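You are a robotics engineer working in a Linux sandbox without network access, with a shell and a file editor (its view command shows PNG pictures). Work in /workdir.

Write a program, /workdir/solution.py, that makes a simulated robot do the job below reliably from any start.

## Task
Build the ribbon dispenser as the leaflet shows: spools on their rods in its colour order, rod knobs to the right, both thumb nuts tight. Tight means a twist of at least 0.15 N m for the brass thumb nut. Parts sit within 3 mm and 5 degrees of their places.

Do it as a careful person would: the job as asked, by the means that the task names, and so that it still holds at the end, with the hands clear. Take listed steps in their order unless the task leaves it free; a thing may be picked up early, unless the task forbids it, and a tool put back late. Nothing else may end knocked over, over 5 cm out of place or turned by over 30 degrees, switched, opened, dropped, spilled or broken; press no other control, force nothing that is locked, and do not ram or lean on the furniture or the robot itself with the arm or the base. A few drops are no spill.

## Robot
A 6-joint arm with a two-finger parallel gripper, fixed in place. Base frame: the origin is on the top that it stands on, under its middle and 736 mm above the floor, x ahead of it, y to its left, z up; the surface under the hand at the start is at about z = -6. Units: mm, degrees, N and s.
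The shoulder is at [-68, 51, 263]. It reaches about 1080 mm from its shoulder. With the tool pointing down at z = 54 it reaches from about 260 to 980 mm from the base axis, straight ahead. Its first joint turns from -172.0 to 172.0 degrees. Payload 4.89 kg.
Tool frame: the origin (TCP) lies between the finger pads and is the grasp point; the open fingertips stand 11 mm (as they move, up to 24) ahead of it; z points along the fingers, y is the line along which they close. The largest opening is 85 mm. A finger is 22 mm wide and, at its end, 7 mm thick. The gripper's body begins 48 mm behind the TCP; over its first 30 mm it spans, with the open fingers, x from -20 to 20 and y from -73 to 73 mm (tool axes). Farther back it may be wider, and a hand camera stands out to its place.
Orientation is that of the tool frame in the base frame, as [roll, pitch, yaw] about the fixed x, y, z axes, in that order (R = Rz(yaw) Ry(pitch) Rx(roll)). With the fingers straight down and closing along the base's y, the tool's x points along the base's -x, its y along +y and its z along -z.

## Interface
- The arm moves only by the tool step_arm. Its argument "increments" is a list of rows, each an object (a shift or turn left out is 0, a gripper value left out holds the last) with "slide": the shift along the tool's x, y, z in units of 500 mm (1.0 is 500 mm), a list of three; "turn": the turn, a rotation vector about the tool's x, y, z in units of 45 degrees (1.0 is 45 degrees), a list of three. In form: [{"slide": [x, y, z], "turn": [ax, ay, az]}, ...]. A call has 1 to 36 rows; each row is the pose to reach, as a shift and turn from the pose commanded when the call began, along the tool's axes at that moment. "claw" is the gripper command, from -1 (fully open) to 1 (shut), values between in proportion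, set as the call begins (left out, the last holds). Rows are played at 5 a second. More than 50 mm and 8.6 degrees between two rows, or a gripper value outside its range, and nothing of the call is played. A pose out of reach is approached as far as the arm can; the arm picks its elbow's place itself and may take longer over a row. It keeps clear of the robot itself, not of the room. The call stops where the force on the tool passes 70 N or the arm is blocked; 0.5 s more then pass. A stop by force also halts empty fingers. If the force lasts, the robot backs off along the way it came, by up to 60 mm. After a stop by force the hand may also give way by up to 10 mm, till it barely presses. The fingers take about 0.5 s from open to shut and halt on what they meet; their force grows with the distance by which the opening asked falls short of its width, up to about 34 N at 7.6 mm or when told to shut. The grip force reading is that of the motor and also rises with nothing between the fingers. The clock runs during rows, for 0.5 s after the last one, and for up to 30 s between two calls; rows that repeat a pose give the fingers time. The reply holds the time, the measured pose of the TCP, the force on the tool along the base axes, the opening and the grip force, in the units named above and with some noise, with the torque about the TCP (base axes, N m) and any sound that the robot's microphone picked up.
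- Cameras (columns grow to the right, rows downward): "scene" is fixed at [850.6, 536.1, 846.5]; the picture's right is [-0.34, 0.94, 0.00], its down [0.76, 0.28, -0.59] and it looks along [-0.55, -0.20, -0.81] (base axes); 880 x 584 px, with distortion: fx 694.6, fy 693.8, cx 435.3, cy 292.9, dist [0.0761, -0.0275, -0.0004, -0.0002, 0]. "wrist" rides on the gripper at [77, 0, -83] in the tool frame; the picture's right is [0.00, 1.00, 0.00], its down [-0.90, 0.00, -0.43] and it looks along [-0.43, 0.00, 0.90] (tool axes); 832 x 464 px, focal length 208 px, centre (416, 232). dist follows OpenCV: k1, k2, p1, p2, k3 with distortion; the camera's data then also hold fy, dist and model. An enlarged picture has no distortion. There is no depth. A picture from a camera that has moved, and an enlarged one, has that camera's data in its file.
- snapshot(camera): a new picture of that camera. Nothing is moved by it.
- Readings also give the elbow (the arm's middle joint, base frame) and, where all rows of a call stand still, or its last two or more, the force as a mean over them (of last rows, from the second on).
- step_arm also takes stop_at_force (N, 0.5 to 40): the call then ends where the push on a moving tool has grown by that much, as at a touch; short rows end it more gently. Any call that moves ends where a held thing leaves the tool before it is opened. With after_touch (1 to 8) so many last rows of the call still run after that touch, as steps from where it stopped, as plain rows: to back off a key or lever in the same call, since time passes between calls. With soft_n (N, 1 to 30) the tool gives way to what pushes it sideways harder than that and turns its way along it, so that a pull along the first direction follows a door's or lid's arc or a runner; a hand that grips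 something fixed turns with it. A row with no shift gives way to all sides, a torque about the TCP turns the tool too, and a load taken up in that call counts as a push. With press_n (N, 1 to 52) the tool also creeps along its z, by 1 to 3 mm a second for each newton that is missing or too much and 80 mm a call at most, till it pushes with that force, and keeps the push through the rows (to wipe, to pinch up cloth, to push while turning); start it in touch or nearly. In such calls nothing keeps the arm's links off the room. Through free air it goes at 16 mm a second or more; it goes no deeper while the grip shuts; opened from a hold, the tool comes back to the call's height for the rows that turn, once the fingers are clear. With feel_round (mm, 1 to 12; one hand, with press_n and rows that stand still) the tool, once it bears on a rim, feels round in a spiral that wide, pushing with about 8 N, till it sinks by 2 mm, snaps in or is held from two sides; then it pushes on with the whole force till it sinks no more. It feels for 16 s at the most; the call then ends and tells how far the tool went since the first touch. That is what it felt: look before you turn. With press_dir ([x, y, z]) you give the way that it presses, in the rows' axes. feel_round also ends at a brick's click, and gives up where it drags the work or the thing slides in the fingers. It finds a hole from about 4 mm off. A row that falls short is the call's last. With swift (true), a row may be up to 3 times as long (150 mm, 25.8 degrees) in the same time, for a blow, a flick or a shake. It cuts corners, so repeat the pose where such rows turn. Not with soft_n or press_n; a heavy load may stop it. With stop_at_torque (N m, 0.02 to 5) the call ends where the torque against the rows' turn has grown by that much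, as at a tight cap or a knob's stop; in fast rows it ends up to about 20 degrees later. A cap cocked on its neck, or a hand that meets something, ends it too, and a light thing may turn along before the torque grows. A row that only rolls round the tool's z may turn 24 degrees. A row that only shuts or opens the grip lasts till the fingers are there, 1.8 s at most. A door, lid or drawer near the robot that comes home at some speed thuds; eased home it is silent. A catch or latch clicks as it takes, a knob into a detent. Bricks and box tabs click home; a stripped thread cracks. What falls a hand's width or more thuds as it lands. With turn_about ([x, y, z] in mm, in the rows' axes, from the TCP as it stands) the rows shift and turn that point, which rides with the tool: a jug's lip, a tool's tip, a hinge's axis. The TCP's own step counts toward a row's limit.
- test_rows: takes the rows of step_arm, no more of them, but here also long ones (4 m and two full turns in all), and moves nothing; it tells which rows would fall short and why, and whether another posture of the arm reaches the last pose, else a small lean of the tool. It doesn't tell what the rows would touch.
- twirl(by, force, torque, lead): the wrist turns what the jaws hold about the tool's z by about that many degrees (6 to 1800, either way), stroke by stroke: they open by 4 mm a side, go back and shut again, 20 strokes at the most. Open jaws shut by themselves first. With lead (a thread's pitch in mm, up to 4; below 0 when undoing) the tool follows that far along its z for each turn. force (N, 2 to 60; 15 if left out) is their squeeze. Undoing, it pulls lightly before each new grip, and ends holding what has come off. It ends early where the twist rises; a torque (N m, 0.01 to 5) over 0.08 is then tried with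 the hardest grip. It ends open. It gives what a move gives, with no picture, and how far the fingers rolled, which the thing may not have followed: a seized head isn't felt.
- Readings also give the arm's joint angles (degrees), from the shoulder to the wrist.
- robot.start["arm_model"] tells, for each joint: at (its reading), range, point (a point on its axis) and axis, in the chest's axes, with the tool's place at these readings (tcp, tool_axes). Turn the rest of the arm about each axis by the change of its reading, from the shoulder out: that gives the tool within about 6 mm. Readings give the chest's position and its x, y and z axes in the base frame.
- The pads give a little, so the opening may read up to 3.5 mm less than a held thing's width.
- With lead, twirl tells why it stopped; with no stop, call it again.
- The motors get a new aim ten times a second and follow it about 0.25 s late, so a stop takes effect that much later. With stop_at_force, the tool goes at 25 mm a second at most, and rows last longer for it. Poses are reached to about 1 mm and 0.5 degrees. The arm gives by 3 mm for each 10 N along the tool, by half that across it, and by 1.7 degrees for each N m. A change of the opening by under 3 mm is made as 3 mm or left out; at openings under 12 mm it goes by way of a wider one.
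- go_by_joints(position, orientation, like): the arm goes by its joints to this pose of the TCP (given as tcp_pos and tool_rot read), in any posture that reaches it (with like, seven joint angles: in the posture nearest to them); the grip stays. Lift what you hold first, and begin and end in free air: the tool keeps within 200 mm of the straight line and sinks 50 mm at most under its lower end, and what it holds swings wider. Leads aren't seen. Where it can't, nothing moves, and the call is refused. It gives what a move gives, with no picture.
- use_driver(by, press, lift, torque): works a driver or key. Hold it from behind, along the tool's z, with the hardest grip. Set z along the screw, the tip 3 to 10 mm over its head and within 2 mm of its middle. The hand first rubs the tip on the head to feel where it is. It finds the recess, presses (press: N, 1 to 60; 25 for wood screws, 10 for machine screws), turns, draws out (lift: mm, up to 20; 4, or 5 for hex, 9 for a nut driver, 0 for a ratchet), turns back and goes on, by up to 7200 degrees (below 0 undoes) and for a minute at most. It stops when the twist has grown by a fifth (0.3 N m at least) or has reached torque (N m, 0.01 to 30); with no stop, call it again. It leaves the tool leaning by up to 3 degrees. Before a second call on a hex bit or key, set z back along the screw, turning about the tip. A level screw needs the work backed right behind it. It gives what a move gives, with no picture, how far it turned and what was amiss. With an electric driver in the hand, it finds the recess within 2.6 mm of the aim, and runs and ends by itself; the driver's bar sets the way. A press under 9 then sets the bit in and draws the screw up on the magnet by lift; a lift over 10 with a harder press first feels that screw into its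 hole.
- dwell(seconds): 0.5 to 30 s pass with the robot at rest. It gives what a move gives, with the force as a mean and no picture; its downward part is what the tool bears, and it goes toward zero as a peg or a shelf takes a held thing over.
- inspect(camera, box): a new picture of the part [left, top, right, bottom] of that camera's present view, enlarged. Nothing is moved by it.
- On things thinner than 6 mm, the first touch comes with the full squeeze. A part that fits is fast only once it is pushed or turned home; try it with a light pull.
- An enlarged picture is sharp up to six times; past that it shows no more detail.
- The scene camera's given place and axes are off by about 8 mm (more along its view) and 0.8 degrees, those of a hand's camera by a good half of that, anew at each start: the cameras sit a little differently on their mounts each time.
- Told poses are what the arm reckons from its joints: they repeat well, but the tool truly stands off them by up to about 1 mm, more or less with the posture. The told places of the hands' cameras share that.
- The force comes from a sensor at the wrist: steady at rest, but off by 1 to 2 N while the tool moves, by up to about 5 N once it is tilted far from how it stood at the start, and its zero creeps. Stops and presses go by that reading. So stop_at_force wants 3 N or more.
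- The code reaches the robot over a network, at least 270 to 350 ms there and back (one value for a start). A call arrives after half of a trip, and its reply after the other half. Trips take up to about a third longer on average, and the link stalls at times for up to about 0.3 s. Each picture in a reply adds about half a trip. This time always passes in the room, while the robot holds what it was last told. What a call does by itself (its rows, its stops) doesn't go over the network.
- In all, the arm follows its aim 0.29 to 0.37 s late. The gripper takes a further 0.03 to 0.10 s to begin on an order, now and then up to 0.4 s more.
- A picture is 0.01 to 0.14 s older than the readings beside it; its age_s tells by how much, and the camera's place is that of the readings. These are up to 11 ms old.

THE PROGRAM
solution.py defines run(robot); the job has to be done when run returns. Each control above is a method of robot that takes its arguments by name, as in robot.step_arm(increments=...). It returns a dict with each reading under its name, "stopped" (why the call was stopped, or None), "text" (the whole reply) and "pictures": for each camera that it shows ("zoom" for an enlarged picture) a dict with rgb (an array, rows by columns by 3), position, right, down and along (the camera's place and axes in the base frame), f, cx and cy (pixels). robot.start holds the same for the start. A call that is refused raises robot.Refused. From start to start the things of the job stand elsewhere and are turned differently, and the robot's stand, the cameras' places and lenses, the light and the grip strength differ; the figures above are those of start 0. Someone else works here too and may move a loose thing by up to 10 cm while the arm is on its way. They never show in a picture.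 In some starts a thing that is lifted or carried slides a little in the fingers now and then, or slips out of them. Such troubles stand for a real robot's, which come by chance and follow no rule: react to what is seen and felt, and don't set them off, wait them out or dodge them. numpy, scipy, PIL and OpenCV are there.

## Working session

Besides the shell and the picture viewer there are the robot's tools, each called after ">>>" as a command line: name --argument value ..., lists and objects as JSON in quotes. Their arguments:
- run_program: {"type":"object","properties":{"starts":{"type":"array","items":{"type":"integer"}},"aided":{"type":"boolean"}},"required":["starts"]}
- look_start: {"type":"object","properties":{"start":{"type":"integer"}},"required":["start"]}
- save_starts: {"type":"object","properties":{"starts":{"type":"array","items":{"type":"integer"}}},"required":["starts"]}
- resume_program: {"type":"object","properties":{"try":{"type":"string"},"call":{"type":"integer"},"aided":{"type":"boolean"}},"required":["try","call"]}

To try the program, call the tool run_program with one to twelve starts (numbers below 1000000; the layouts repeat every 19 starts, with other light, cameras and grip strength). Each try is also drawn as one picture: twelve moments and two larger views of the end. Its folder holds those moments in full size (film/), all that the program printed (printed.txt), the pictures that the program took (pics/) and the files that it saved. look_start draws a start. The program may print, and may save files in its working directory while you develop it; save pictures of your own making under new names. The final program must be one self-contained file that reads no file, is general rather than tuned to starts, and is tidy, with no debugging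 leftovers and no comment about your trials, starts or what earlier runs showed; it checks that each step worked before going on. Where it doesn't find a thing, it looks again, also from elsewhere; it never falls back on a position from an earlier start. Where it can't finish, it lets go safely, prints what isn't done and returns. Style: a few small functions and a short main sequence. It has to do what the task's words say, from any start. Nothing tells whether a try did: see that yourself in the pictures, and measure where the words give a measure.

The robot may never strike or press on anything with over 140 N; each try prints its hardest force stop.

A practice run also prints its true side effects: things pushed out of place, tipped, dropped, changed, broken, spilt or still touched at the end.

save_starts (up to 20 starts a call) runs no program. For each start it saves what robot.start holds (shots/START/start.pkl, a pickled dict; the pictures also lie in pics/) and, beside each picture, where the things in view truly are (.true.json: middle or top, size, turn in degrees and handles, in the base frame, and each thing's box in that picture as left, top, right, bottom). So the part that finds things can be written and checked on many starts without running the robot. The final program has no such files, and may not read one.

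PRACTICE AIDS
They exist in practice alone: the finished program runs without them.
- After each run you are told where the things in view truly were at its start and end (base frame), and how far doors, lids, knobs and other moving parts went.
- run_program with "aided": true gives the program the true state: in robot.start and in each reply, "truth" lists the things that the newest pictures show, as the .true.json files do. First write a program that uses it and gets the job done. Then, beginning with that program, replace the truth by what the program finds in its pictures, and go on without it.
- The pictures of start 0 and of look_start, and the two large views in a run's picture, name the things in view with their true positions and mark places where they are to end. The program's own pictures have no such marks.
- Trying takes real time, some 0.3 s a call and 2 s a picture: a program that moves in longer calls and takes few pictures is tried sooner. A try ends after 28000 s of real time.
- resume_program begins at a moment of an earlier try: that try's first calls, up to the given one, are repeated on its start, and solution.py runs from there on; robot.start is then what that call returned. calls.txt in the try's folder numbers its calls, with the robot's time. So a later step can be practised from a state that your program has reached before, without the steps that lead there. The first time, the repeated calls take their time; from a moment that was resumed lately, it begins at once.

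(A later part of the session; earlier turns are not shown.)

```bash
            points = apply(tool, hand)
            if tool[2, 2] < -0.47 and points[:, 2].min() > bench.board[2, 3] - 1:
                room = bench.clearance(points, part.pose)
                detour = abs(wrap(heading_and_tilt(tool)[0] - bearing(bench.base[:, 0]) - heading))
                merit = min(4 * room, room + 6, 14) - 7 * rank - detour / 60 - 12 * abs(tool[2, 1])
                choices += [(merit, tool, (grip, twin))] * (room > -3)
    return best_reachable(bench.arm, choices)


def free_place(bench, part, grip, twin):
    """A pose in front of the base to put a part down at, with room for this grip and the next."""
    following = next(a for a, b in zip(part.kind.grips, part.kind.grips[1:]) if b is grip)
    body = body_points(part.kind.half)
    points = np.vstack([body, *(apply(each.tool, hand_points(each.opening)) for each in (grip, following))])
    choices = []
    for x, y, heading in itertools.product(range(-240, 241, 20), range(-150, -49, 20), range(0, 360, 45)):
        pose = bench.board @ shift(x, y) @ turn(z=heading) @ grip.put_down
        near = apart(pose, part.pose) < 200 and norm(pose[:2, 3] - FIRST_AXIS) > 330
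        if near and bench.clearance(apply(pose, body), part.pose) > 8:
            room = bench.clearance(apply(pose, points), part.pose)
            way = apart(pose, part.pose) + abs(x) + 2 * norm(between(part.pose @ twin, pose)[3:])
            seen = bench.overview.shows(apply(pose, body)).all()
            choices += [(min(room, 12) + 10 * seen - way / 60, pose @ grip.tool, pose)] * (room > 4)
    return best_reachable(bench.arm, choices)


def hover_over(bench, part, grip, twin):
    """Holds the open hand over a part; returns the part's pose, turned for the grip, as seen from there."""
    kind, pose, turned = part.kind, part.pose, part.pose @ twin
    bench.travel(shift(z=55) @ turned @ grip.tool, opening=grip.opening)
    for _ in range(4):
        share, seen = fit(bench.look(pose, np.add(kind.half, 25)), kind.shape, pose, part.play)
        if share < 0.55:
            break
        turned = min((squared(kind, seen) @ each for each in kind.twins), key=lambda new: norm(between(turned, new)[3:]))
        if apart(seen, pose) < 3:
            return turned
        pose = seen
        bench.arm.move(shift(z=55) @ turned @ grip.tool)
    raise Trouble("the part is not where it was")


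def pick(bench, part, grip, twin):
    """Takes hold of a part, and notes how it looks in the fingers."""
    arm, shape = bench.arm, part.kind.shape
    bench.loose, bench.lost = [other for other in bench.loose if other is not part], part.pose
    pose = hover_over(bench, part, grip, twin)
    arm.move(shift(z=50) @ pose @ grip.tool)
    arm.move_exactly(pose @ grip.tool)
    arm.grip(0)
    slack = between(arm.pose, pose @ grip.tool) * (1, 0, 1, 0, 1, 0)
    held = bench.held = Hold(part._replace(pose=pose), grip, offset(slack) @ inv(grip.tool), shape)
    view = view_of_held(bench)
    seen = fit(view, shape, arm.pose @ held.pose, (0.7,) * 6)[1]
    centred = shift(y=(inv(arm.pose) @ seen - held.pose)[1, 3]) @ held.pose
    bench.held, bench.lost = held._replace(pose=centred, edges=trace(view, shape, seen, arm.pose @ centred)), None


def still_holding(bench):
    """Tells whether the fingers hold a part; if it has gone, notes where."""
    if bench.held and abs(bench.arm.opening - bench.held.grip.width) > 3.5:
        bench.held, bench.lost = None, bench.arm.pose @ bench.held.pose
    return bench.held is not None


def view_of_held(bench):
    if not still_holding(bench):
        raise Trouble("the part is not in the fingers")
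    return bench.arm.look(bench.arm.pose @ bench.held.pose, np.add(bench.held.part.kind.half, 15))


def look_at_held(bench):
    """Measures how far the part has slid in the fingers."""
    view, tool, held = view_of_held(bench), bench.arm.pose, bench.held
    shape = moved(held.edges, held.pose)
    share, pose = fit(view, shape, tool, (0, 0.3, 0, 0, 0, 0))
    slid_share, slid_pose = fit(view, shape, tool, (4, 0.3, 4, 0, 5, 0))
    if slid_share > share + 0.06:
        share, pose = slid_share, slid_pose
    if share < 0.45:
        raise Trouble("the part has slid too far in the fingers")
    bench.held = held._replace(pose=inv(tool) @ pose @ held.pose)


def low_route(bench, goal):
    """A straight way to a goal, lifted no more than it takes for the hand and its load to clear things."""
    load = apply(bench.held.pose, body_points(bench.held.part.kind.half))
    points = np.vstack([hand_points(bench.arm.opening), load])

    def is_clear(pose):
        placed = apply(pose, points)
        return min(bench.clearance(placed), placed[:, 2].min() - bench.board[2, 3]) > 6

    poses = [bench.arm.aim] + line_of_poses(bench.arm.aim, goal, 15)
    lifts = [next((z for z in range(0, 150, 4) if is_clear(shift(z=z) @ pose)), 150) for pose in poses]
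    lifts = [min(max(lifts[:index + 3]), max(lifts[max(index - 2, 0):])) for index in range(len(lifts))]
    route = [shift(z=z) @ pose for z, pose in zip(lifts, poses)]
    return [route[0], *route, route[-1], goal]


def carry(bench, pose):
    """Takes the held part to a pose in free air, and looks how it then sits in the fingers."""
    goal = pose @ inv(bench.held.pose)
    route = low_route(bench, goal)
    if bench.arm.can_reach(*route):
        bench.arm.move(*route, step=16)
    else:
        bench.travel(goal, step=25)
    look_at_held(bench)


def guide(bench, pose):
    """Takes the held part a short way, gently."""
    bench.arm.move_exactly(pose @ inv(bench.held.pose))


def height_over(bench, pose):
    if not still_holding(bench):
        raise Trouble("the part is not in the fingers")
    return (bench.arm.pose @ bench.held.pose - pose)[2, 3]


def lower(bench, pose, force):
    """Lowers the held part till it touches; tells how far it then is above a pose."""
    if not bench.arm.go(shift(z=-5 - force / 2) @ pose @ inv(bench.held.pose), step=2, stop_at_force=force):
        raise Trouble("nothing is felt under the part")
    return height_over(bench, pose)


def insert(bench, place, depth, force):
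    """Lets the held part down into or onto what takes it, feeling round if it catches."""
    arm, pose = bench.arm, bench.base @ place
    guide(bench, shift(z=depth + 3) @ pose)
    if lower(bench, pose, force) > 2.5:
        arm.play(np.zeros((2, 6)), press_n=force, feel_round=3, press_dir=(-arm.aim[2, :3]).tolist())
        arm.aim = arm.pose
        if height_over(bench, pose) > 2.5:
            raise Trouble("the part does not go in")


def release(bench, spread=8):
    """Opens the fingers a little and draws them back."""
    arm = bench.arm
    arm.grip(min(arm.opening + spread, 85))
    bench.held = None
    arm.move(arm.aim @ shift(z=-60), step=12)


def take(bench, name, heading):
    """Gets a part into a grip in which it can be fitted, putting it down in between if need be."""
    part = bench.locate(name)
    for _ in range(5):
        grip, twin = choose_grip(bench, part, heading)
        if grip.put_down is None:
            return pick(bench, part, grip, twin)
        pose = free_place(bench, part, grip, twin)
        pick(bench, part, grip, twin)
        carry(bench, shift(z=9) @ pose)
        guide(bench, shift(z=5) @ pose)
        if abs(lower(bench, pose, 4)) > 4:
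            raise Trouble("the part does not rest on the board")
        release(bench, 14)
        level = 1 - abs(pose[2, :3])
        part = part._replace(pose=pose, play=np.r_[5 * level, 3 - 3 * level].round())
        bench.loose.append(part)
    raise Trouble("there is no room for the hand")


def sits(bench, part):
    """Tells whether the camera sees a part at its place in the dispenser."""
    pose = bench.base @ part.pose
    view = bench.look(pose, np.add(part.kind.half, 25))
    share, seen = fit(view, part.kind.shape, pose, (*1.5 - 1.2 * abs(pose[2, :3]), 0.7, 0.7, 0.7))
    return share > 0.45 and norm(between(pose, seen)[:3]) < 3.5


def confirm(bench, part):
    if not sits(bench, part):
        bench.travel(gaze(bench.base @ part.pose, 170, 10), opening=85)
        bench.look_at_base()
        if not sits(bench, part):
            bench.lost = bench.base @ part.pose
            raise Trouble("the part does not sit at its place")
    bench.built.append(part)


def let_go(bench):
    """Puts what the hand holds back where it lay, and lifts the hand clear."""
    if still_holding(bench):
        source = bench.lost = bench.held.part.pose
        try:
            carry(bench, shift(z=25) @ source)
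            insert(bench, inv(bench.base) @ source, 20, 4)
        except Trouble as trouble:
            print(f"Putting the part back: {trouble}.")
    release(bench)
E
python3 - <<'E'
exec(open('/workdir/tools/rep.py').read())
redef('standing_place',''); redef('stand_up','')
redef('get_bearings','''
def get_bearings(bench):
    if bench.base is None:
        bench.sight_base()
    bench.calibrate()
    for place in LOOKOUTS[2::-1]:
        bench.survey(bench.board @ shift(*place))
    bench.racks = [(bench.on_board(part.pose), part.kind.rack) for part in bench.loose if part.kind.rack]
''')
redef('fit_panel','''
def fit_panel(bench, x):
    take(bench, "panel", 270)
    place = shift(x, 17, 37.5) @ turn(z=270 if bench.held.grip is PANEL.grips[0] else 90)
    carry(bench, bench.base @ shift(z=22) @ place)
    bench.look_at_base()
    insert(bench, place, 14, 8)
    release(bench)
    confirm(bench, Part("panel", PANEL, place))
''')
redef('fit_spool','''
def fit_spool(bench, colour, lane, y):
    """Brings a spool in from the front; in the front row the hand is tipped away from the back one."""
    stance = turn(z=180) @ turn(x=-15 if y < 0 else 0) @ turn(y=90)
    place = shift(lane[1], y, 48) @ stance
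    take(bench, colour, 135)
    carry(bench, bench.base @ shift(lane[0] / 2, -105, 56) @ stance)
    bench.look_at_base()
    for point in ((lane[0], -75, 55), (lane[0], y, 55), (lane[1], y, 51)):
        guide(bench, bench.base @ shift(*point) @ stance)
    if lower(bench, bench.base @ place, 4) > 3:
        raise Trouble("the spool does not sit in the cradle")
    release(bench, 5.5)
    confirm(bench, Part(colour, SPOOL, place))
''')
rep("        check_hold(bench)\n","")
rep("        elif feelers:\n","        elif not still_holding(bench):\n            raise Trouble(\"the part is not in the fingers\")\n        elif feelers:\n")
rep("(-65.5, 54.3, 0), (-61, 54.3, 0))   #","(-65.7, 54.3, 0))   #")
redef('fit_rod','''
def fit_rod(bench, y):
    """The rod drags the spools against the left panel; so it goes in a little too far and brings them back."""
    place = shift(5, y, 53) @ turn(z=180)
    take(bench, "rod", 180)
    carry(bench, bench.base @ shift(118, 0, 22) @ place @ turn(y=15))
    bench.look_at_base()
    thread(bench, y)
    bench.arm.move_exactly(shift(*3.7 * bench.base[:3, 0]) @ bench.arm.pose)
    lower(bench, bench.arm.aim @ bench.held.pose, 3)
    release(bench)
    confirm(bench, Part("rod", ROD, place))
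''')
rep("((40, 76, 15), (39","((50, 56, 15), (39")
redef('fit_bar','''
def fit_bar(bench):
    place = shift(0, -70, 34.5) @ turn(z=180)
    take(bench, "bar", 180)
    carry(bench, bench.base @ shift(z=28) @ place)
    bench.look_at_base()
    insert(bench, place, 20, 5)
    release(bench)
    confirm(bench, Part("bar", BAR, place))
''')
redef('twist','''
def twist(arm):
    """The torque about the upright, as the middle one of three readings."""
    readings = []
    for _ in range(3):
        arm.play(np.zeros((1, 6)))
        readings.append(arm.reply["ft_torque"][2])
    return np.median(readings)
''')
redef('screw_down','''
def screw_down(arm):
    """Runs a nut down in strokes, each from the same heading, then tightens it by degrees."""
    start, stroke, seated = arm.pose, 270, False
    for _ in range(14):
        if not seated:
            seated = roll(arm, stroke, 15, THREAD_PITCH * stroke / 360, stop_at_torque=0.1)
        turned = heading_and_tilt(start)[0] - heading_and_tilt(arm.aim)[0]
        start = shift(z=-THREAD_PITCH * turned / 360) @ start
        arm.grip(31)
        roll(arm, -turned, 24)
        arm.move(start)
        zero = twist(arm) if seated else 0
        arm.grip(0)
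        if seated and tighten(arm, zero) > TIGHT:
            return
        seated = False
    raise Trouble("the nut does not get tight")
''')
rep('''def screw_down(arm):''','''def tighten(arm, zero):
    """Turns on till the twist is ample or the fingers slip over the knurl; returns the greatest twist."""
    greatest = 0
    for _ in range(9):
        roll(arm, 5, 5)
        now = twist(arm) - zero
        greatest = max(greatest, now)
        if greatest > 1.5 * TIGHT or (greatest > TIGHT and now < greatest - 0.01):
            break
    return greatest


def screw_down(arm):''')
rep('''    start, stroke, seated = arm.pose, 270, False
    for _ in range(14):
        if not seated:
            seated = roll''','''    start, stroke = arm.pose, 270
    for _ in range(14):
        seated = roll''')
rep("        seated = False\n","")
rep("1.0, 0.24","1.0, 0.165")
rep("    count = int(np.ceil(abs(angle) / step))","    count = int(abs(angle) / step) + 1")
redef('fit_nut','''
def fit_nut(bench, stud):
    heading = homeward(bench.base @ stud) + 138 - bearing(bench.base[:, 0])
    place = stud @ shift(z=46.5) @ turn(z=heading)
    take(bench, "nut", heading)
    carry(bench, bench.base @ shift(z=20) @ place)
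    bench.look_at_base()
    insert(bench, shift(z=6) @ place, 5, 4)
    screw_down(bench.arm)
    release(bench, 5.5)
    confirm(bench, Part("nut", NUT, place))
''')
rep('''    yield "left panel", fit_panel, (-40.5,)
    yield "right panel", fit_panel, (40.5,)''','''    yield "right panel", fit_panel, (40.5,)
    yield "left panel", fit_panel, (-40.5,)''')
rep("    for _ in range(3):\n        try:","    for _ in range(5):\n        try:")
rep("""{'^' if p.kind is SPOOL else ''}""","""{'^' if abs(p.pose[2,2])<.5 else ''}""")
rep("if 'find_parts' in w or","if 'find_' in w or")
rep("_attempt=attempt\n","""_examine=Bench.examine
def _dexamine(self,name,spot,others):
    p=_examine(self,name,spot,others); n=len(LOG)-1
    dump(dict(examine=n-1,name=name,ground=self.on_board(spot),others=others,screens=[(self.base@q.pose,q.kind.half) for q in self.built]))
    if p:
        for k in (n-1,n): dump(dict(fit=k,shape=np.float32(p.kind.shape),pose=p.pose,screens=[],who='examine'))
    note(f'  EXAMINE v{n-1}',name,p and (W(p.pose)[:3,3],p.pose[2,:3].round(2).tolist()),'true',*[(W(shift(*t['centre']))[:3,3],t['tilt']) for t in self.arm.robot.last.get('truth') or [] if name in t['name']])
    return p
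Bench.examine=_dexamine
_tighten=tighten
def tighten(arm,zero):
    g=_tighten(arm,zero); note(f'  TIGHT {g:.2f} zero {zero}',arm.reply['finger_force']); return g
_attempt=attempt
""")
E
tools/build.sh; cat > /tmp/t5.py <<'E'
exec(open('/workdir/tools/dev.py').read())
for run,ns in (('018_start5',(5,6,7,53,61)),('019_start12',(7,8,9,40)),('019_start16',(5,6,7,60))):
    P=[p for p in load(run) if 'rgb' in p]
    for n in ns:
        v=mkview(P[n]); T=P[n]['board']; t=time.time()
        ray=v.pose[:3,:3]@np.r_[((416,232)-v.centre)/v.focal,1]; g=v.pose[:3,3]+ray*(T[2,3]-v.pose[2,3])/ray[2]
        print(n,*[f"{p.name}{'^'*int(abs(p.pose[2,2])<.5)} {support(v,p.kind.shape,p.pose):.2f} {between(T,p.pose)[:2].round().astype(int)}" for p in find_parts(v,g,180)],round(time.time()-t,1))
E
python3 /tmp/t5.py
```

```text
1356 solution.py
5 bar 0.99 [255  53] red 0.96 [218 -72] rod 0.90 [199  49] purple 0.85 [140 -77] rod 0.82 [145  49] yellow 0.75 [ 135 -161] 3.2
6 nut 0.92 [  -8 -133] nut 0.86 [ -92 -121] purple 0.81 [139 -76] teal 0.82 [-111 -199] blue 0.78 [-144  -54] yellow 0.79 [ 134 -160] 2.9
7 nut 0.91 [ -91 -118] pink 0.92 [-230  -58] blue 0.90 [-140  -53] teal 0.84 [-111 -195] panel 0.65 [-201   62] panel 0.46 [-145   47] 2.9
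53 nut 0.93 [ -92 -118] pink^ 0.58 [-220  -50] 2.5
61 nut 0.98 [ -93 -118] pink^ 0.69 [-223  -49] 2.3
7 bar 0.94 [255  55] nut 0.79 [  58 -171] yellow 0.78 [ 136 -159] red 0.77 [232 -82] purple 0.74 [143 -57] rod 0.72 [145  52] rod 0.55 [195  52] 3.0
8 nut 0.91 [ -61 -145] nut 0.91 [  59 -172] blue 0.75 [-138  -55] yellow 0.73 [ 135 -160] purple 0.68 [143 -58] 2.9
9 nut 1.00 [ -62 -146] pink 0.91 [-230  -61] teal 0.88 [-203 -206] blue 0.88 [-140  -56] panel 0.65 [-200   59] panel 0.51 [-145   59] 2.7
40 yellow 0.85 [ 135 -159] nut 0.83 [  58 -172] red 0.76 [232 -82] panel 0.65 [38 19] purple^ 0.60 [108 -66] rod 0.60 [199  51] 2.7
5 bar 1.00 [255  55] red 0.96 [235 -75] purple 0.91 [140 -74] rod 0.89 [145  51] rod 0.87 [200  52] nut 0.83 [  35 -149] yellow 0.78 [  95 -176] 3.0
6 nut 1.00 [  35 -150] nut 0.91 [ -13 -148] teal 0.88 [-131 -201] yellow 0.83 [  97 -173] purple 0.85 [140 -75] rod 0.79 [144  51] blue 0.76 [-132  -92] 3.0
7 pink 0.92 [-229  -60] blue 0.79 [-133  -92] teal 0.79 [-132 -202] panel 0.59 [-200   60] panel 0.59 [-145   59] 3.0
60 pink^ 0.65 [-260   25] panel 0.54 [-38  17] 2.4
```

```bash
cd /workdir && ls && wc -l src/*.py && cat tools/build.sh && cat src/a_geometry.py src/b_shapes.py
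```

```text
pics
runs
shots
solution.py
src
start0
tools
   66 src/a_geometry.py
  246 src/b_shapes.py
  270 src/c_vision.py
  120 src/d_arm.py
  169 src/e_bench.py
  219 src/f_handling.py
  179 src/g_steps.py
   87 src/x_debug.py
 1356 total
#!/bin/bash
cd /workdir; if [ "$1" = final ]; then cat src/[a-w]_*.py > solution.py; else cat src/[a-x]_*.py > solution.py; fi; python3 -m pyflakes solution.py 2>/dev/null; python3 -c "import solution"; rm -rf __pycache__; wc -l solution.py
"""Builds the ribbon dispenser as its leaflet shows.

Parts are found by matching their edges in pictures. Poses are 4 x 4 matrices in the robot's base
frame (mm, degrees). The dispenser's own frame lies under the middle of its base, with x to the
right and y to the back.
"""
import itertools
from collections import namedtuple
from dataclasses import dataclass

import cv2
import numpy as np
from numpy.linalg import inv, norm
from scipy.optimize import least_squares
from scipy.spatial.transform import Rotation


# ---------------------------------------------------------------- poses

def shift(x=0.0, y=0.0, z=0.0):
    pose = np.eye(4)
    pose[:3, 3] = x, y, z
    return pose


def turn(x=0.0, y=0.0, z=0.0):
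    """A turn by the rotation vector (x, y, z)."""
    pose = np.eye(4)
    pose[:3, :3] = Rotation.from_rotvec([x, y, z], degrees=True).as_matrix()
    return pose


def offset(six):
    """The pose, or poses, of three shifts and a rotation vector."""
    six = np.asarray(six, float)
    pose = np.tile(np.eye(4), six.shape[:-1] + (1, 1))
    pose[..., :3, :3] = Rotation.from_rotvec(six[..., 3:], degrees=True).as_matrix()
    pose[..., :3, 3] = six[..., :3]
    return pose


def between(a, b):
    """The three shifts and the rotation vector that lead from a to b, in a's axes."""
    step = inv(a) @ b
    return np.r_[step[:3, 3], Rotation.from_matrix(step[:3, :3]).as_rotvec(degrees=True)]


def apply(pose, points):
    return np.asarray(points) @ pose[:3, :3].T + pose[:3, 3]


def unit(vectors):
    return vectors / (norm(vectors, axis=-1, keepdims=True) + 1e-9)


def wrap(angle):
    return (angle + 180) % 360 - 180


def bearing(vector):
    return np.degrees(np.arctan2(vector[1], vector[0]))


def apart(a, b):
    """The level distance between two poses."""
    return norm(a[:2, 3] - b[:2, 3])


# ---------------------------------------------------------------- shapes
# A shape is a table of points on edges: place, direction, the normals of the two faces that meet
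# there and, for the outline of a round shaft, its signed radius.

def edge(a, b, face=(0, 0, 1), other=(0, 0, 1), radius=0.0):
    a, b = np.array(a, float), np.array(b, float)
    count = max(1, round(norm(b - a) / 4))
    return np.array([np.r_[a + (b - a) * (i + 0.5) / count, unit(b - a), face, other, radius]
                     for i in range(count)])


def outline(corners, z, up=1, sides=False):
    """A closed line, counter-clockwise, on a face that looks up or down."""
    rows = []
    for a, b in zip(corners, np.roll(corners, -1, 0)):
        other = unit(np.array([b[1] - a[1], a[0] - b[0], 0])) if sides else (0, 0, up)
        rows.append(edge((*a, z), (*b, z), (0, 0, up), other))
    return np.vstack(rows)


def prism(corners, low, high):
    return np.vstack([outline(corners, high, 1, True), outline(corners, low, -1, True)])


def circle(radius, x=0.0, y=0.0):
    angles = np.linspace(0, 2 * np.pi, 8 + 4 * int(radius / 3), endpoint=False)
    return np.c_[np.cos(angles), np.sin(angles)] * radius / np.cos(angles[1] / 2) + (x, y)


def rectangle(length, width, x=0.0, y=0.0):
    return np.array([(-1, -1), (1, -1), (1, 1), (-1, 1)]) * (length / 2, width / 2) + (x, y)


def moved(shape, pose):
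    turned = (shape[:, 3:12].reshape(-1, 3) @ pose[:3, :3].T).reshape(-1, 9)
    return np.c_[apply(pose, shape[:, :3]), turned, shape[:, 12]]


def block(xs, ys, zs):
    return np.array(list(itertools.product(xs, ys, zs)), float)


def distances(points, pose, half):
    """How far points lie outside a solid: a box, or a cylinder where two of its half sizes are equal."""
    local = abs(apply(inv(pose), points))
    pair = [axis for axis in range(3) if half.count(half[axis]) == 2]
    if pair:
        local[..., pair] = norm(local[..., pair], axis=-1, keepdims=True)
    return (local - half).max(-1)


def body_points(half):
    """Points all through a solid."""
    points = block(*(np.linspace(-size, size, 2 * int(size / 8) + 3) for size in half))
    return points[distances(points, np.eye(4), half) < 2]


def base_shape():
    slots = [outline(rectangle(9.3, 81.7, x, 17), 21.2) for x in (-40.5, 40.5)]
    collars = [outline(circle(7, x, -70), 30) for x in (-50, 50)]
    return np.vstack([outline(rectangle(149.7, 180), 21.2), *slots, *collars])


def panel_shape():
    half = [(58, 14), (58, 49), (48, 59), (38.5, 59), (35.5, 56), (35.5, 40), (24.5, 40), (24.5, 56), (21.5, 59)]
    profile = np.array(half + [(-x, z) for x, z in half[::-1]]) - (0, 29.5)
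    ridges = [edge((x, -4, z), (x, 4, z)) for x, z in profile if z > 15]
    faces = moved(prism(profile, -4, 4), turn(x=90))
    return np.vstack([faces[(faces[:, 2] > 0) | (abs(faces[:, 0]) > 40)], *ridges * 3])


def spool_shape():
    rings = [outline(circle(r), 11.5 * up, up) for r in (23.7, 11, 6.3) for up in (1, -1)]
    flanges = [outline(circle(26), z, 0, True) for z in (-9.4, 9.4)]
    return np.vstack([prism(circle(26), -11, 11), *rings, *flanges])


def rod_shape():
    both = (0, 0, 1), (0, 0, -1)
    shaft = [edge((-42, 0, 0), (56, 0, 0), *both, radius) for radius in (5, -5)]
    knob = [edge((-64, 0, 0), (-48, 0, 0), *both, radius) for radius in (8.3, -8.3)]
    ends = np.vstack([prism(circle(8.1), -66.4, -45.9), *[outline(circle(2.3), 67, 1, True)] * 3])
    return np.vstack([*shaft, *knob * 3, moved(ends, turn(y=90))])


def bar_shape():
    lines = [rectangle(127.2, 19.3)] + [circle(4, x) for x in (-50, 50)] * 2
    return np.vstack([outline(line, 4.5 * up, up) for line in lines for up in (1, -1)])


def nut_shape():
    holes = [outline(circle(3.05), 7.5 * up, up) for up in (1, -1)]
    return np.vstack([prism(circle(12.4), -7.5, 7.5), *holes * 2])


# ---------------------------------------------------------------- the hand

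def pointing(heading, lean=0.0):
    """Fingers down, camera towards heading; a positive lean tips the hand away from the camera's side."""
    return turn(z=heading) @ turn(x=180) @ turn(y=lean)


def fingertip(opening):
    """How far the fingertips stand ahead of the TCP."""
    return np.sqrt(57.15 ** 2 - (opening / 2 - 6) ** 2) - 33


def finger_solids(opening):
    """The corners of the pads, fingers and links, in the tool frame."""
    half, tip = opening / 2, fingertip(opening)
    pad = block((-11, 11), (half - 0.8, half + 7.5), (tip - 38, tip))
    finger = block((-8, 8), (half, half + 14), (tip - 48, tip - 9))
    links = np.vstack([block((-19.5, 19.5), (half, half + 31), (tip - 56, tip - 38)),
                       block((-19.5, 19.5), (6, 45 + half * 0.65), (-85,))])
    return [solid * (1, side, 1) for solid in (pad, finger, links) for side in (1, -1)]


def hand_points(opening):
    """Points all over the fingers, the hand's body, its camera and the wrist, in the tool frame."""
    rest = [block((-38, 38), (-38, 38), (-78, -125)), block((-55, -33), (-18, 18), (-85, -122)),
            block((64, 98), (-12, 12), (-85, -118)), block((-50, 50), (-50, 50), (-125, -200, -290))]
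    return np.vstack([np.linspace(a, b, 5) for solid in finger_solids(opening) + rest
                      for a, b in itertools.combinations(solid, 2)])


# ---------------------------------------------------------------- the kit
# Colour tests take hue, saturation and brightness at a kind's spots, for one pose or many.

RIBBONS = {"red": (0, 0.64), "yellow": (49, 0.65), "teal": (188, 0.61),
           "blue": (225, 0.62), "purple": (263, 0.46), "pink": (334, 0.34)}


def any_colour(hue, saturation, brightness):
    return brightness.min(-1) > 0


def ribbon_gaps(hue, saturation):
    """How unlike each of the ribbons these colours are."""
    return np.array([np.median(np.hypot(wrap(hue - tone), 80 * (saturation - depth)), -1)
                     for tone, depth in RIBBONS.values()])


def ribbon(hue, saturation, brightness):
    return ribbon_gaps(hue, saturation).min(0) < 20


def green(hue, saturation, brightness):
    return ((abs(hue - 160) < 32) & (saturation > 0.12) & (saturation < 0.5)).mean(-1) > 0.8


def steel(hue, saturation, brightness):
    return (saturation < np.where(hue < 180, 0.2, 0.35)).mean(-1) > 0.7


def steel_with_knob(hue, saturation, brightness):
    knob, beside = np.median(brightness[..., :6], -1), np.median(brightness[..., 6:12], -1)
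    return steel(hue, saturation, brightness) & (knob < 0.75 * beside)


# A way of lying: its pose over the board, and how far a first guess at it may be off, in the part's axes.
Rest = namedtuple("Rest", "pose play", defaults=[(2.5, 2.5, 0, 0, 0, 2)])
# A way of holding: the tool's pose, the width held and the opening on the way there. A grip with which
# the part cannot be fitted names the pose in which to put it down, ready for the grip listed before it.
Grip = namedtuple("Grip", "tool width opening put_down", defaults=[None])
Part = namedtuple("Part", "name kind pose play", defaults=[(1.5, 1.5, 1.5, 1, 1, 1)])


@dataclass(eq=False)
class Kind:
    """What is known of one kind of part, in a frame at its middle."""
    name: str
    shape: np.ndarray
    half: tuple                 # half its size
    spots: np.ndarray           # where its colours are read
    looks: object               # the test of those colours
    twins: list                 # the turns that leave it as it is
    rests: list                 # how it is laid out
    tilts: tuple = ()           # about its x, at which to look for it once it has fallen
    grips: tuple = ()
    support: float = 0.55       # the share of its edges that a picture has to show
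    rack: tuple = None          # half the size of the rack on which it is laid out


def upright(width, depth):
    """A grip from above, with the fingertips this far under the part's middle."""
    return shift(z=fingertip(width) - depth) @ pointing(0)


def slanted(width, depth):
    """A grip that lets the hand give the part a quarter turn, with the pads' corners this far under its middle."""
    return shift(z=-depth) @ pointing(0, 45) @ shift(11, 0, -fingertip(width))


def symmetries(step, flips=(0, 180)):
    return [turn(z=angle) @ turn(x=flip) for angle in range(0, 360, step) for flip in flips]


BASE = Kind("base", base_shape(), (75, 90, 22), np.zeros((1, 3)), any_colour, [np.eye(4)],
            [Rest(shift(z=z)) for z in (-9, 0, 9)])
PANEL = Kind("panel", panel_shape(), (58, 4, 29.5), block((-45, -15, 0, 15, 45), (0,), (20,)), green,
             symmetries(180, (0,)), [Rest(shift(z=31.5))], (0, 30, 55, 75, 90, 110, 130),
             (Grip(shift(z=29.5) @ pointing(0), 8, 30),
              Grip(shift(-22, 0, 18) @ pointing(0, 45), 8, 30),
              Grip(turn(x=-90) @ slanted(59, 2.3), 59, 76, shift(z=58) @ turn(y=90) @ turn(x=90)),
              Grip(turn(x=-90) @ upright(59, 2.3), 59, 72, shift(z=4) @ turn(x=90))),
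             support=0.42, rack=(50, 15, 16))
SPOOL = Kind("spool", spool_shape(), (26, 26, 11), np.pad(circle(3) * 5, ((0, 0), (0, 1))), ribbon, symmetries(10),
             [Rest(shift(z=11), (2.5, 2.5, 2, 6, 6, 0)), Rest(shift(z=26) @ turn(y=90), (0, 6, 2.5, 5, 0, 0))],
             (0, 25, 50, 70, 90),
             (Grip(turn(y=-90) @ upright(52, 6), 52, 72),
              Grip(slanted(52, 8), 52, 68, shift(z=26) @ turn(y=90)),
              Grip(upright(52, 4), 52, 62, shift(z=11))))
ROD = Kind("rod", rod_shape(), (67, 8.5, 8.5),
           np.vstack([block((-62, -56, -50), (-5, 5), (3,)), block((-75, -60, -45), (-16, 16), (0,)),
                      block(range(-35, 60, 12), (0,), (2,))]), steel_with_knob,
           [turn(x=angle) for angle in (0, -25, 25)], [Rest(shift(z=17))], (0,),
           (Grip(shift(-56) @ pointing(0, 20) @ shift(-3, 0, 8 - fingertip(17)), 17, 32),
            Grip(shift(-56) @ pointing(0, 20) @ shift(-1, 0, 3 - fingertip(17)), 17, 28),
            Grip(upright(10, 4), 10, 24, shift(z=7) @ turn(y=1.8))), rack=(42, 20, 19))
BAR = Kind("bar", bar_shape(), (64, 10, 4.5), block((-36, -12, 12, 36), (-4, 4), (0,)), steel, symmetries(180),
           [Rest(shift(z=16.5))], (0, 35), (Grip(upright(20, 3), 20, 34),), rack=(42, 20, 19))
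NUT = Kind("nut", nut_shape(), (13, 13, 7.5), np.zeros((1, 3)), any_colour, symmetries(10),
           [Rest(shift(z=7.5))], (0, 40, 90),
           (Grip(upright(26, 1.5), 26, 42), Grip(shift(-5) @ slanted(26, 5), 26, 40, shift(z=7.5))))
KINDS = {kind.name: kind for kind in (PANEL, SPOOL, ROD, BAR, NUT)}


def fallen_rests(kind):
    """How a part may lie once it has fallen: on the board, or on top of something."""
    points = body_points(kind.half)
    return [Rest(shift(z=floor - apply(turn(x=tilt), points)[:, 2].min()) @ turn(x=tilt), (4, 4, 4, 7, 7, 7))
            for tilt in kind.tilts for floor in (0, 14, 28, 48)]


def squared(kind, pose):
    """A round part's pose, turned about its axis till its y is level; an axis all but upright or level is made so."""
    if kind is ROD:
        return pose @ turn(x=-np.degrees(np.arctan2(pose[2, 1], pose[2, 2])))
    if kind not in (SPOOL, NUT):
        return pose
    tilt = np.degrees(np.arctan2(norm(pose[:2, 2]), pose[2, 2]))
    square = 90 * round(tilt / 90)
    level_y = turn(z=bearing(pose[:, 2])) @ turn(y=square if abs(tilt - square) < 5 else tilt)
    return shift(*pose[:3, 3]) @ level_y
```

```bash
cd /workdir && cat src/c_vision.py src/d_arm.py
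```

```text
# ---------------------------------------------------------------- seeing

def blur(image, sigma):
    return cv2.GaussianBlur(image, (0, 0), sigma)


def sample(image, pixels):
    """The image's values at an array of (column, row) places."""
    count = pixels.size // 2
    places = np.resize(np.float32(pixels), (count // 512 + 1, 512, 2))
    values = cv2.remap(image, places, None, cv2.INTER_LINEAR)
    return values.reshape(-1, *image.shape[2:])[:count].reshape(pixels.shape[:-1] + image.shape[2:])


def edge_field(rgb):
    """Per pixel, the cosine and sine of twice the angle of a sharp edge's normal, else zeros."""
    image = blur(np.float32(rgb), 0.8)
    gx, gy = (cv2.Scharr(image, cv2.CV_32F, *order, scale=1 / 32) for order in ((1, 0), (0, 1)))
    field = np.dstack([(gx * gx - gy * gy).sum(2), (2 * gx * gy).sum(2)])
    power, near = norm(field, axis=2), np.ones((5, 5), np.uint8)
    grain = (1.2 + 0.012 * image.mean(2)) ** 2
    return field / (cv2.dilate(power, near) + 4 * cv2.erode(power, near) + grain)[..., None]


def white_of(rgb):
    """The tint of most of a picture."""
    pixels = np.float32(rgb[::8, ::8].reshape(-1, 3))
    pixels = np.vstack([pixels[(pixels.max(1) < 250) & (pixels.min(1) > 60)], np.ones(3)])
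    return np.median(pixels / pixels.mean(1, keepdims=True), 0)


def doubled(normal):
    return np.stack([normal[..., 0] ** 2 - normal[..., 1] ** 2, 2 * normal[..., 0] * normal[..., 1]], -1)


def across(direction):
    return unit(np.stack([-direction[..., 1], direction[..., 0]], -1))


class View:
    """A picture with its camera."""

    def __init__(self, picture, mount=np.eye(4)):
        self.rgb, self.focal, self.white = picture["rgb"], picture["f"], white_of(picture["rgb"])
        self.centre = np.array([picture["cx"], picture["cy"]]) - 0.5
        self.told = shift(*picture["position"])
        axes = np.column_stack([picture["right"], picture["down"], picture["along"]])
        self.told[:3, :3] = Rotation.from_matrix(axes).as_matrix()
        self.pose = self.told @ mount
        self.field = edge_field(self.rgb)
        self.clear = np.pad(np.ones(np.subtract(self.rgb.shape[:2], 8), np.uint8), 4)
        self.screens, self.layers = [], {}

    def project(self, points):
        local = (points - self.pose[:3, 3]) @ self.pose[:3, :3]
        return self.centre + self.focal * local[..., :2] / np.maximum(local[..., 2:], 1)

    def scale(self, points):
        """Pixels per millimetre at these points."""
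        return self.focal / np.maximum((points - self.pose[:3, 3]) @ self.pose[:3, 2], 1)

    def shows(self, points):
        return sample(self.clear, self.project(points)) > 0

    def colours(self, points):
        """Hue, saturation and brightness at these points."""
        rgb = np.float32(sample(self.rgb, self.project(points)) / self.white)
        return np.moveaxis(cv2.cvtColor(rgb.reshape(1, -1, 3), cv2.COLOR_RGB2HSV).reshape(rgb.shape), -1, 0)

    def hide(self, solids):
        for corners in solids:
            hull = cv2.convexHull(np.int32(self.project(corners)))
            cv2.fillConvexPoly(self.clear, hull, 0)
        self.field *= self.clear[..., None]

    def layer(self, middle, reach):
        """The edge field, in cells of 2 mm, of the picture laid onto the level plane through a point."""
        if (*middle, reach) not in self.layers:
            line = np.arange(-reach, reach + 1.0)
            pixels = self.project(np.dstack([*np.meshgrid(line, line), np.zeros((len(line),) * 2)]) + middle)
            field = edge_field(sample(self.rgb, pixels)) * sample(self.clear, pixels)[..., None]
            self.layers[(*middle, reach)] = cv2.split(blur(field, 1.5)[::2, ::2])
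        return self.layers[(*middle, reach)]

    def facing(self, shape, pose):
        """The rows of a shape that show from here, with the outlines of shafts put in place."""
        rays = unit(apply(inv(pose), self.pose[:3, 3]) - shape[:, :3])
        shape = shape.copy()
        shape[:, :3] += shape[:, 12:] * unit(np.cross(shape[:, 3:6], rays))
        front = np.maximum((shape[:, 6:9] * rays).sum(1), (shape[:, 9:12] * rays).sum(1)) > 0.1
        front &= self.shows(apply(pose, shape[:, :3]))
        lines = apply(pose, shape[:, None, :3] + np.arange(2, 130, 4)[:, None] * rays[:, None])
        for screen, half in self.screens:
            if apart(screen, pose) > 15:
                front &= distances(lines, screen, half).min(1) > 0
        return shape[front]

    def draw(self, shape, poses):
        """The pixels of a shape's points in one or many poses, and the edges' normals there."""
        axes = np.swapaxes(poses[..., :3, :3], -1, -2)
        points = shape[:, :3] @ axes + poses[..., None, :3, 3]
        pixels = self.project(points)
        return pixels, across(self.project(points + 0.1 * shape[:, 3:6] @ axes) - pixels)

    def match(self, shape, pose, reach):
        """For each row, the pixel of a like edge within reach (mm), its normal, and whether there is one."""
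        pixels, normals = self.draw(shape, pose)
        span = np.maximum(reach * self.scale(apply(pose, shape[:, :3])), 1.2)[:, None]

        def likeness(steps):
            places = pixels[:, None] + steps[..., None] * normals[:, None]
            return (sample(self.field, places) * doubled(normals)[:, None]).sum(2)

        line = np.linspace(-1, 1, 41)
        best = (likeness(span * line) * (1 - 0.5 * line ** 2)).argmax(1)
        steps = span * line[best, None] + 2 * line
        weights = likeness(steps)
        found = weights[:, 20] > 0.3
        weights = np.maximum(weights - 0.6 * weights[:, 20:21], 1e-6)
        step = (steps * weights).sum(1) / weights.sum(1)
        return pixels + step[:, None] * normals, normals, found & (abs(step) < span[:, 0])


def sweep(view, kind, rest, ground, reach, count):
    """The likeliest poses of a thing that rests in a certain way within reach of a point on the board."""
    shape = moved(kind.shape, rest.pose)
    shape = shape[(abs(shape[:, 5]) < 0.7) & (shape[:, [8, 11]].max(1) > 0.4)]
    shape[:, :2] += shape[:, 12:] * across(shape[:, 3:5])
    shape = shape[np.linspace(0, len(shape) - 1, min(len(shape), 70)).astype(int)]
    margin, cells = int(norm(kind.half) / 2) + 2, reach + 1
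    layers = [view.layer(ground + (0, 0, z), reach + 2 * margin) for z in 3 * np.round(shape[:, 2] / 3)]
    line = np.arange(-reach, reach + 1.0, 2)
    places = np.dstack([*np.meshgrid(line, line), np.zeros((cells, cells))]) + ground
    period = next(angle for angle in (10, 180, 360)
                  if any(np.allclose(turn(z=angle) @ rest.pose, rest.pose @ twin) for twin in kind.twins))
    best, best_turn = np.zeros((cells, cells), np.float32), np.zeros((cells, cells))
    for angle in range(0, period, 4 if max(kind.half) > 30 else 10):
        turned, score = moved(shape, turn(z=angle)), np.zeros_like(best)
        corners = np.round(turned[:, :2] / 2).astype(int) + margin
        for (column, row), layer, weights in zip(corners, layers, doubled(across(turned[:, 3:5]))):
            for field, weight in zip(layer, weights / len(shape)):
                cv2.scaleAdd(field[row:row + cells, column:column + cells], weight, score, score)
        better = score > np.maximum(best, 0.035)
        if better.any():
            spots = places[better][:, None] + apply(turn(z=angle) @ rest.pose, kind.spots)
            better[better] = kind.looks(*view.colours(spots))
        best[better], best_turn[better] = score[better], angle
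    peaks = (best == cv2.dilate(best, np.ones((9, 9)))) & (best > 0)
    order = np.argsort(-best[peaks])[:count]
    return [shift(*place) @ turn(z=angle) @ rest.pose
            for place, angle in zip(places[peaks][order], best_turn[peaks][order])]


def settle(view, shape, pose, spread):
    """The step from a pose that best covers edges, by random search; spread is in the axes of the pose."""
    shape = view.facing(shape, pose)
    if len(shape) < 8:
        return np.zeros(6)
    random, scale = np.random.default_rng(0), view.scale(pose[:3, 3])
    steps = random.normal(size=(1500, 6)) * spread
    for softness in (1.5, 1.0, 0.7, 0.5, 0.3):
        pixels, normals = view.draw(shape, pose @ offset(steps))
        score = (sample(blur(view.field, softness * scale), pixels) * doubled(normals)).sum((1, 2))
        best = steps[np.argsort(-score)[:20]]
        jitter = 0.6 * best.std(0) + 0.02 * np.array(spread)
        steps = np.vstack([best, best[random.integers(0, 10, 400)] + random.normal(size=(400, 6)) * jitter])
    return best[0]


def refine(views, shape, pose, spread, reaches, first_step=(0,) * 6, mount_spread=(0,) * 6):
    """Least-squares fit of a pose, and of the camera's mount if that is given a spread, to edges."""
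    spreads = np.r_[spread, mount_spread]
    free, cameras = spreads > 0, [view.pose for view in views]

    def assume(values):
        steps = np.zeros(12)
        steps[free] = values * spreads[free]
        for view, camera in zip(views, cameras):
            view.pose = camera @ offset(steps[6:])
        return pose @ offset(steps[:6])

    def misses(values, matches, reach):
        placed = assume(values)
        gaps = [((view.project(apply(placed, points)) - pixels) * normals).sum(1) / view.scale(apply(placed, points))
                for view, points, pixels, normals in matches]
        gaps = np.concatenate(gaps) * 4 / reach
        return np.r_[0.4 * np.sign(gaps) * np.sqrt(np.log1p(gaps ** 2)), values]

    values = np.r_[first_step, np.zeros(6)][free] / spreads[free]
    for reach in reaches:
        placed, matches = assume(values), []
        for view in views:
            rows = view.facing(shape, placed)
            if len(rows):
                pixels, normals, found = view.match(rows, placed, reach)
                matches.append((view, rows[found, :3], pixels[found], normals[found]))
        if matches:
            values = least_squares(misses, values, args=(matches, reach), max_nfev=20).x
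    return assume(values)


def support(view, shape, pose):
    """The share of a shape's edges that the picture shows where they should be."""
    rows = view.facing(shape, pose)
    return view.match(rows, pose, 0.7)[2].sum() / max(len(rows), 0.16 * len(shape)) if len(rows) else 0.0


def fit(view, shape, pose, spread, reaches=(1.5, 0.8)):
    """The support for, and the pose of, a shape that is expected near a pose."""
    pose = refine([view], shape, pose, spread, reaches, settle(view, shape, pose, spread))
    return support(view, shape, pose), pose


def trace(view, shape, seen, pose):
    """The edges of a shape that a picture shows at one pose, shifted so as to lie exactly on it at another."""
    rows = view.facing(shape, seen)
    pixels, _, found = view.match(rows, seen, 0.8)
    points = apply(pose, rows[:, :3])
    points += (pixels - view.project(points)) / view.scale(points)[:, None] @ view.pose[:3, :2].T
    return np.c_[apply(inv(pose), points), rows[:, 3:12], np.zeros(len(rows))][found]


def name_of(view, kind, pose):
    """What the thing at a pose is called, if its colours suit its kind."""
    colours = view.colours(apply(pose, kind.spots))
    if not kind.looks(*colours):
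        return None
    return list(RIBBONS)[ribbon_gaps(*colours[:2]).argmin()] if kind is SPOOL else kind.name


def best_first(entries):
    return sorted(entries, key=lambda entry: -entry[0])


def find_parts(view, ground, reach):
    """All parts that lie as they are laid out, within reach of a point on the board."""
    fits = [(*fit(view, kind.shape, pose, rest.play), kind, rest) for kind in KINDS.values() for rest in kind.rests
            for pose in sweep(view, kind, rest, ground, reach, 6)]
    found = []
    for share, pose, kind, rest in best_first(fits):
        name = name_of(view, kind, pose)
        if name and share > kind.support and all(apart(pose, other.pose) > 22 for other in found):
            found.append(Part(name, kind, squared(kind, pose), rest.play))
    return found


def find_fallen(views, name, ground, reach, others):
    """A part that may lie in any way, from two views; others are the poses of those like it."""
    def is_it(pose):
        rays = [unit(place[:3, 3] - views[0].pose[:3, 3]) for place in (pose, *others)]
        return name_of(views[0], kind, pose) == name and all(norm(ray - rays[0]) > 0.05 for ray in rays[1:])

    kind, fits = KINDS.get(name, SPOOL), []
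    guesses = [fit(views[0], kind.shape, pose, rest.play) for rest in fallen_rests(kind)
               for pose in list(filter(is_it, sweep(views[0], kind, rest, ground, reach, 40)))[:3]]
    for _, pose in best_first(guesses)[:8]:
        ray = unit(pose[:3, 3] - views[0].pose[:3, 3])
        for depth in range(-16, 17, 8):
            both = refine(views, kind.shape, shift(*depth * ray) @ pose, (8,) * 6, (3, 2, 1.2, 0.8))
            fits.append((np.mean([support(view, kind.shape, both) for view in views]), squared(kind, both)))
    return next((Part(name, kind, pose) for share, pose in best_first(fits) if share > 0.55 and is_it(pose)), None)


def find_base(view, ground, reach, spread):
    """The support for, and the pose of, the dispenser's base within reach of a point on the board."""
    fits = [fit(view, BASE.shape, pose, spread, (3, 1.5))
            for rest in BASE.rests for pose in sweep(view, BASE, rest, ground, reach, 3)]
    return best_first(fits + [(0, None)])[0]


# ---------------------------------------------------------------- the arm

FIRST_AXIS, WRIST_OFFSET = np.array([60.0, 0.0]), 134.0


class Trouble(Exception):
    """A step has not worked."""


def homeward(pose):
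    """The heading at which the last joint stands in the middle of its range, at a pose's place."""
    spoke = pose[:2, 3] - FIRST_AXIS
    return bearing(spoke) + 180 - np.degrees(np.arcsin(WRIST_OFFSET / max(norm(spoke), WRIST_OFFSET)))


def heading_and_tilt(pose):
    """A tool pose's heading, counted from where the last joint is centred, and its tilt as a rotation vector."""
    axis = np.cross((0, 0, -1), pose[:3, 2])
    tilt = unit(axis) * np.degrees(np.arctan2(norm(axis), -pose[2, 2]))
    home = homeward(pose)
    return np.r_[home + wrap(bearing((turn(*-tilt) @ pose)[:, 0]) - home), tilt]


def line_of_poses(start, goal, step):
    a, b = (np.r_[pose[:3, 3], heading_and_tilt(pose)] for pose in (start, goal))
    count = int(max(norm(b[:3] - a[:3]) / step, (abs(b[3] - a[3]) + norm(b[4:] - a[4:])) / 8.4)) + 1
    return [shift(*p[:3]) @ turn(*p[4:]) @ pointing(p[3]) for p in np.linspace(a, b, count + 1)[1:]]


def path_through(poses, step):
    return [pose for start, goal in zip(poses, poses[1:]) for pose in line_of_poses(start, goal, step)]


def rows_of(steps):
    return [{"slide": (step[:3] / 500).tolist(), "turn": (step[3:] / 45).tolist()} for step in steps]


class Arm:
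    """Moves to poses given in the base frame and takes pictures with the hand's camera."""

    def __init__(self, robot):
        self.robot, self.reply = robot, robot.start
        self.aim = self.pose
        self.lens = View(robot.start["pictures"]["wrist"])
        self.camera, self.mount = inv(self.pose) @ self.lens.told, np.eye(4)

    @property
    def pose(self):
        pose = shift(*self.reply["tcp_pos"])
        pose[:3, :3] = Rotation.from_euler("xyz", self.reply["tool_rot"], degrees=True).as_matrix()
        return pose

    @property
    def opening(self):
        return self.reply["opening"]

    def can_reach(self, *goals):
        poses, steps = path_through((self.aim, *goals), 45), [np.zeros(6)]
        for pose in poses[::-(len(poses) // 36 + 1)][::-1]:
            step = between(self.aim, pose)
            if norm(step[3:] - steps[-1][3:]) > 180:
                step[3:] -= 360 * unit(step[3:])
            steps.append(step)
        try:
            return "every row is in reach" in self.robot.test_rows(increments=rows_of(steps[1:]))["text"]
        except self.robot.Refused:
            return False

    def play(self, steps, opening=None, **options):
        """Plays shifts and turns from the present aim; tells whether something stopped them."""
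        if opening is not None:
            options["claw"] = 1 - 2 * opening / 85
        self.reply = self.robot.step_arm(increments=rows_of(steps), **options)
        short = "out of reach" in self.reply["text"]
        self.aim = self.pose if short or self.reply["stopped"] else self.aim @ offset(steps[-1])
        if short:
            raise Trouble("a pose is out of reach")
        return bool(self.reply["stopped"])

    def go(self, *goals, step=45.0, **options):
        """Goes through goals on straight lines and comes to rest; tells whether something stopped it."""
        poses = path_through((self.aim, *goals), step) + [goals[-1]] * 2
        while poses:
            steps = [between(self.aim, pose) for pose in poses[:36]]
            steps = list(itertools.takewhile(lambda six: norm(six[3:]) < 170, steps))
            if self.play(steps, **options):
                return True
            poses = poses[len(steps):]
        error = between(self.aim, self.pose)
        self.aim = self.aim @ offset(error if norm(error[:3]) > 1.5 else error / 2)
        return False

    def move(self, *goals, **options):
        """Goes through goals that should be free."""
        if self.go(*goals, **options):
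            raise Trouble("a move was stopped")

    def move_exactly(self, goal, **options):
        """Goes to a goal gently, and once more while the joints have come to rest beside it."""
        for _ in range(4):
            self.move(goal, step=5, stop_at_force=5, **options)
            if norm(between(goal, self.pose)[:3]) < 0.7:
                return

    def grip(self, opening):
        self.play(np.zeros((2, 6)), opening)

    def look(self, middle, half):
        """An enlarged picture of a space of this half size round a pose."""
        self.lens.pose = self.pose @ self.camera @ self.mount
        corners = self.lens.project(apply(middle, unit(block(*[(-1, 0, 1)] * 3)) * half))
        size = np.array(self.lens.rgb.shape[1::-1])
        low = np.clip(corners.min(0), 0, size - 80)
        high = np.clip(corners.max(0), low + 80, size)
        reply = self.robot.inspect(camera="wrist", box=[int(value) for value in (*low, *high)])
        view = View(reply["pictures"]["zoom"], self.mount)
        view.hide(apply(self.pose, solid) for solid in finger_solids(self.opening))
        return view
```

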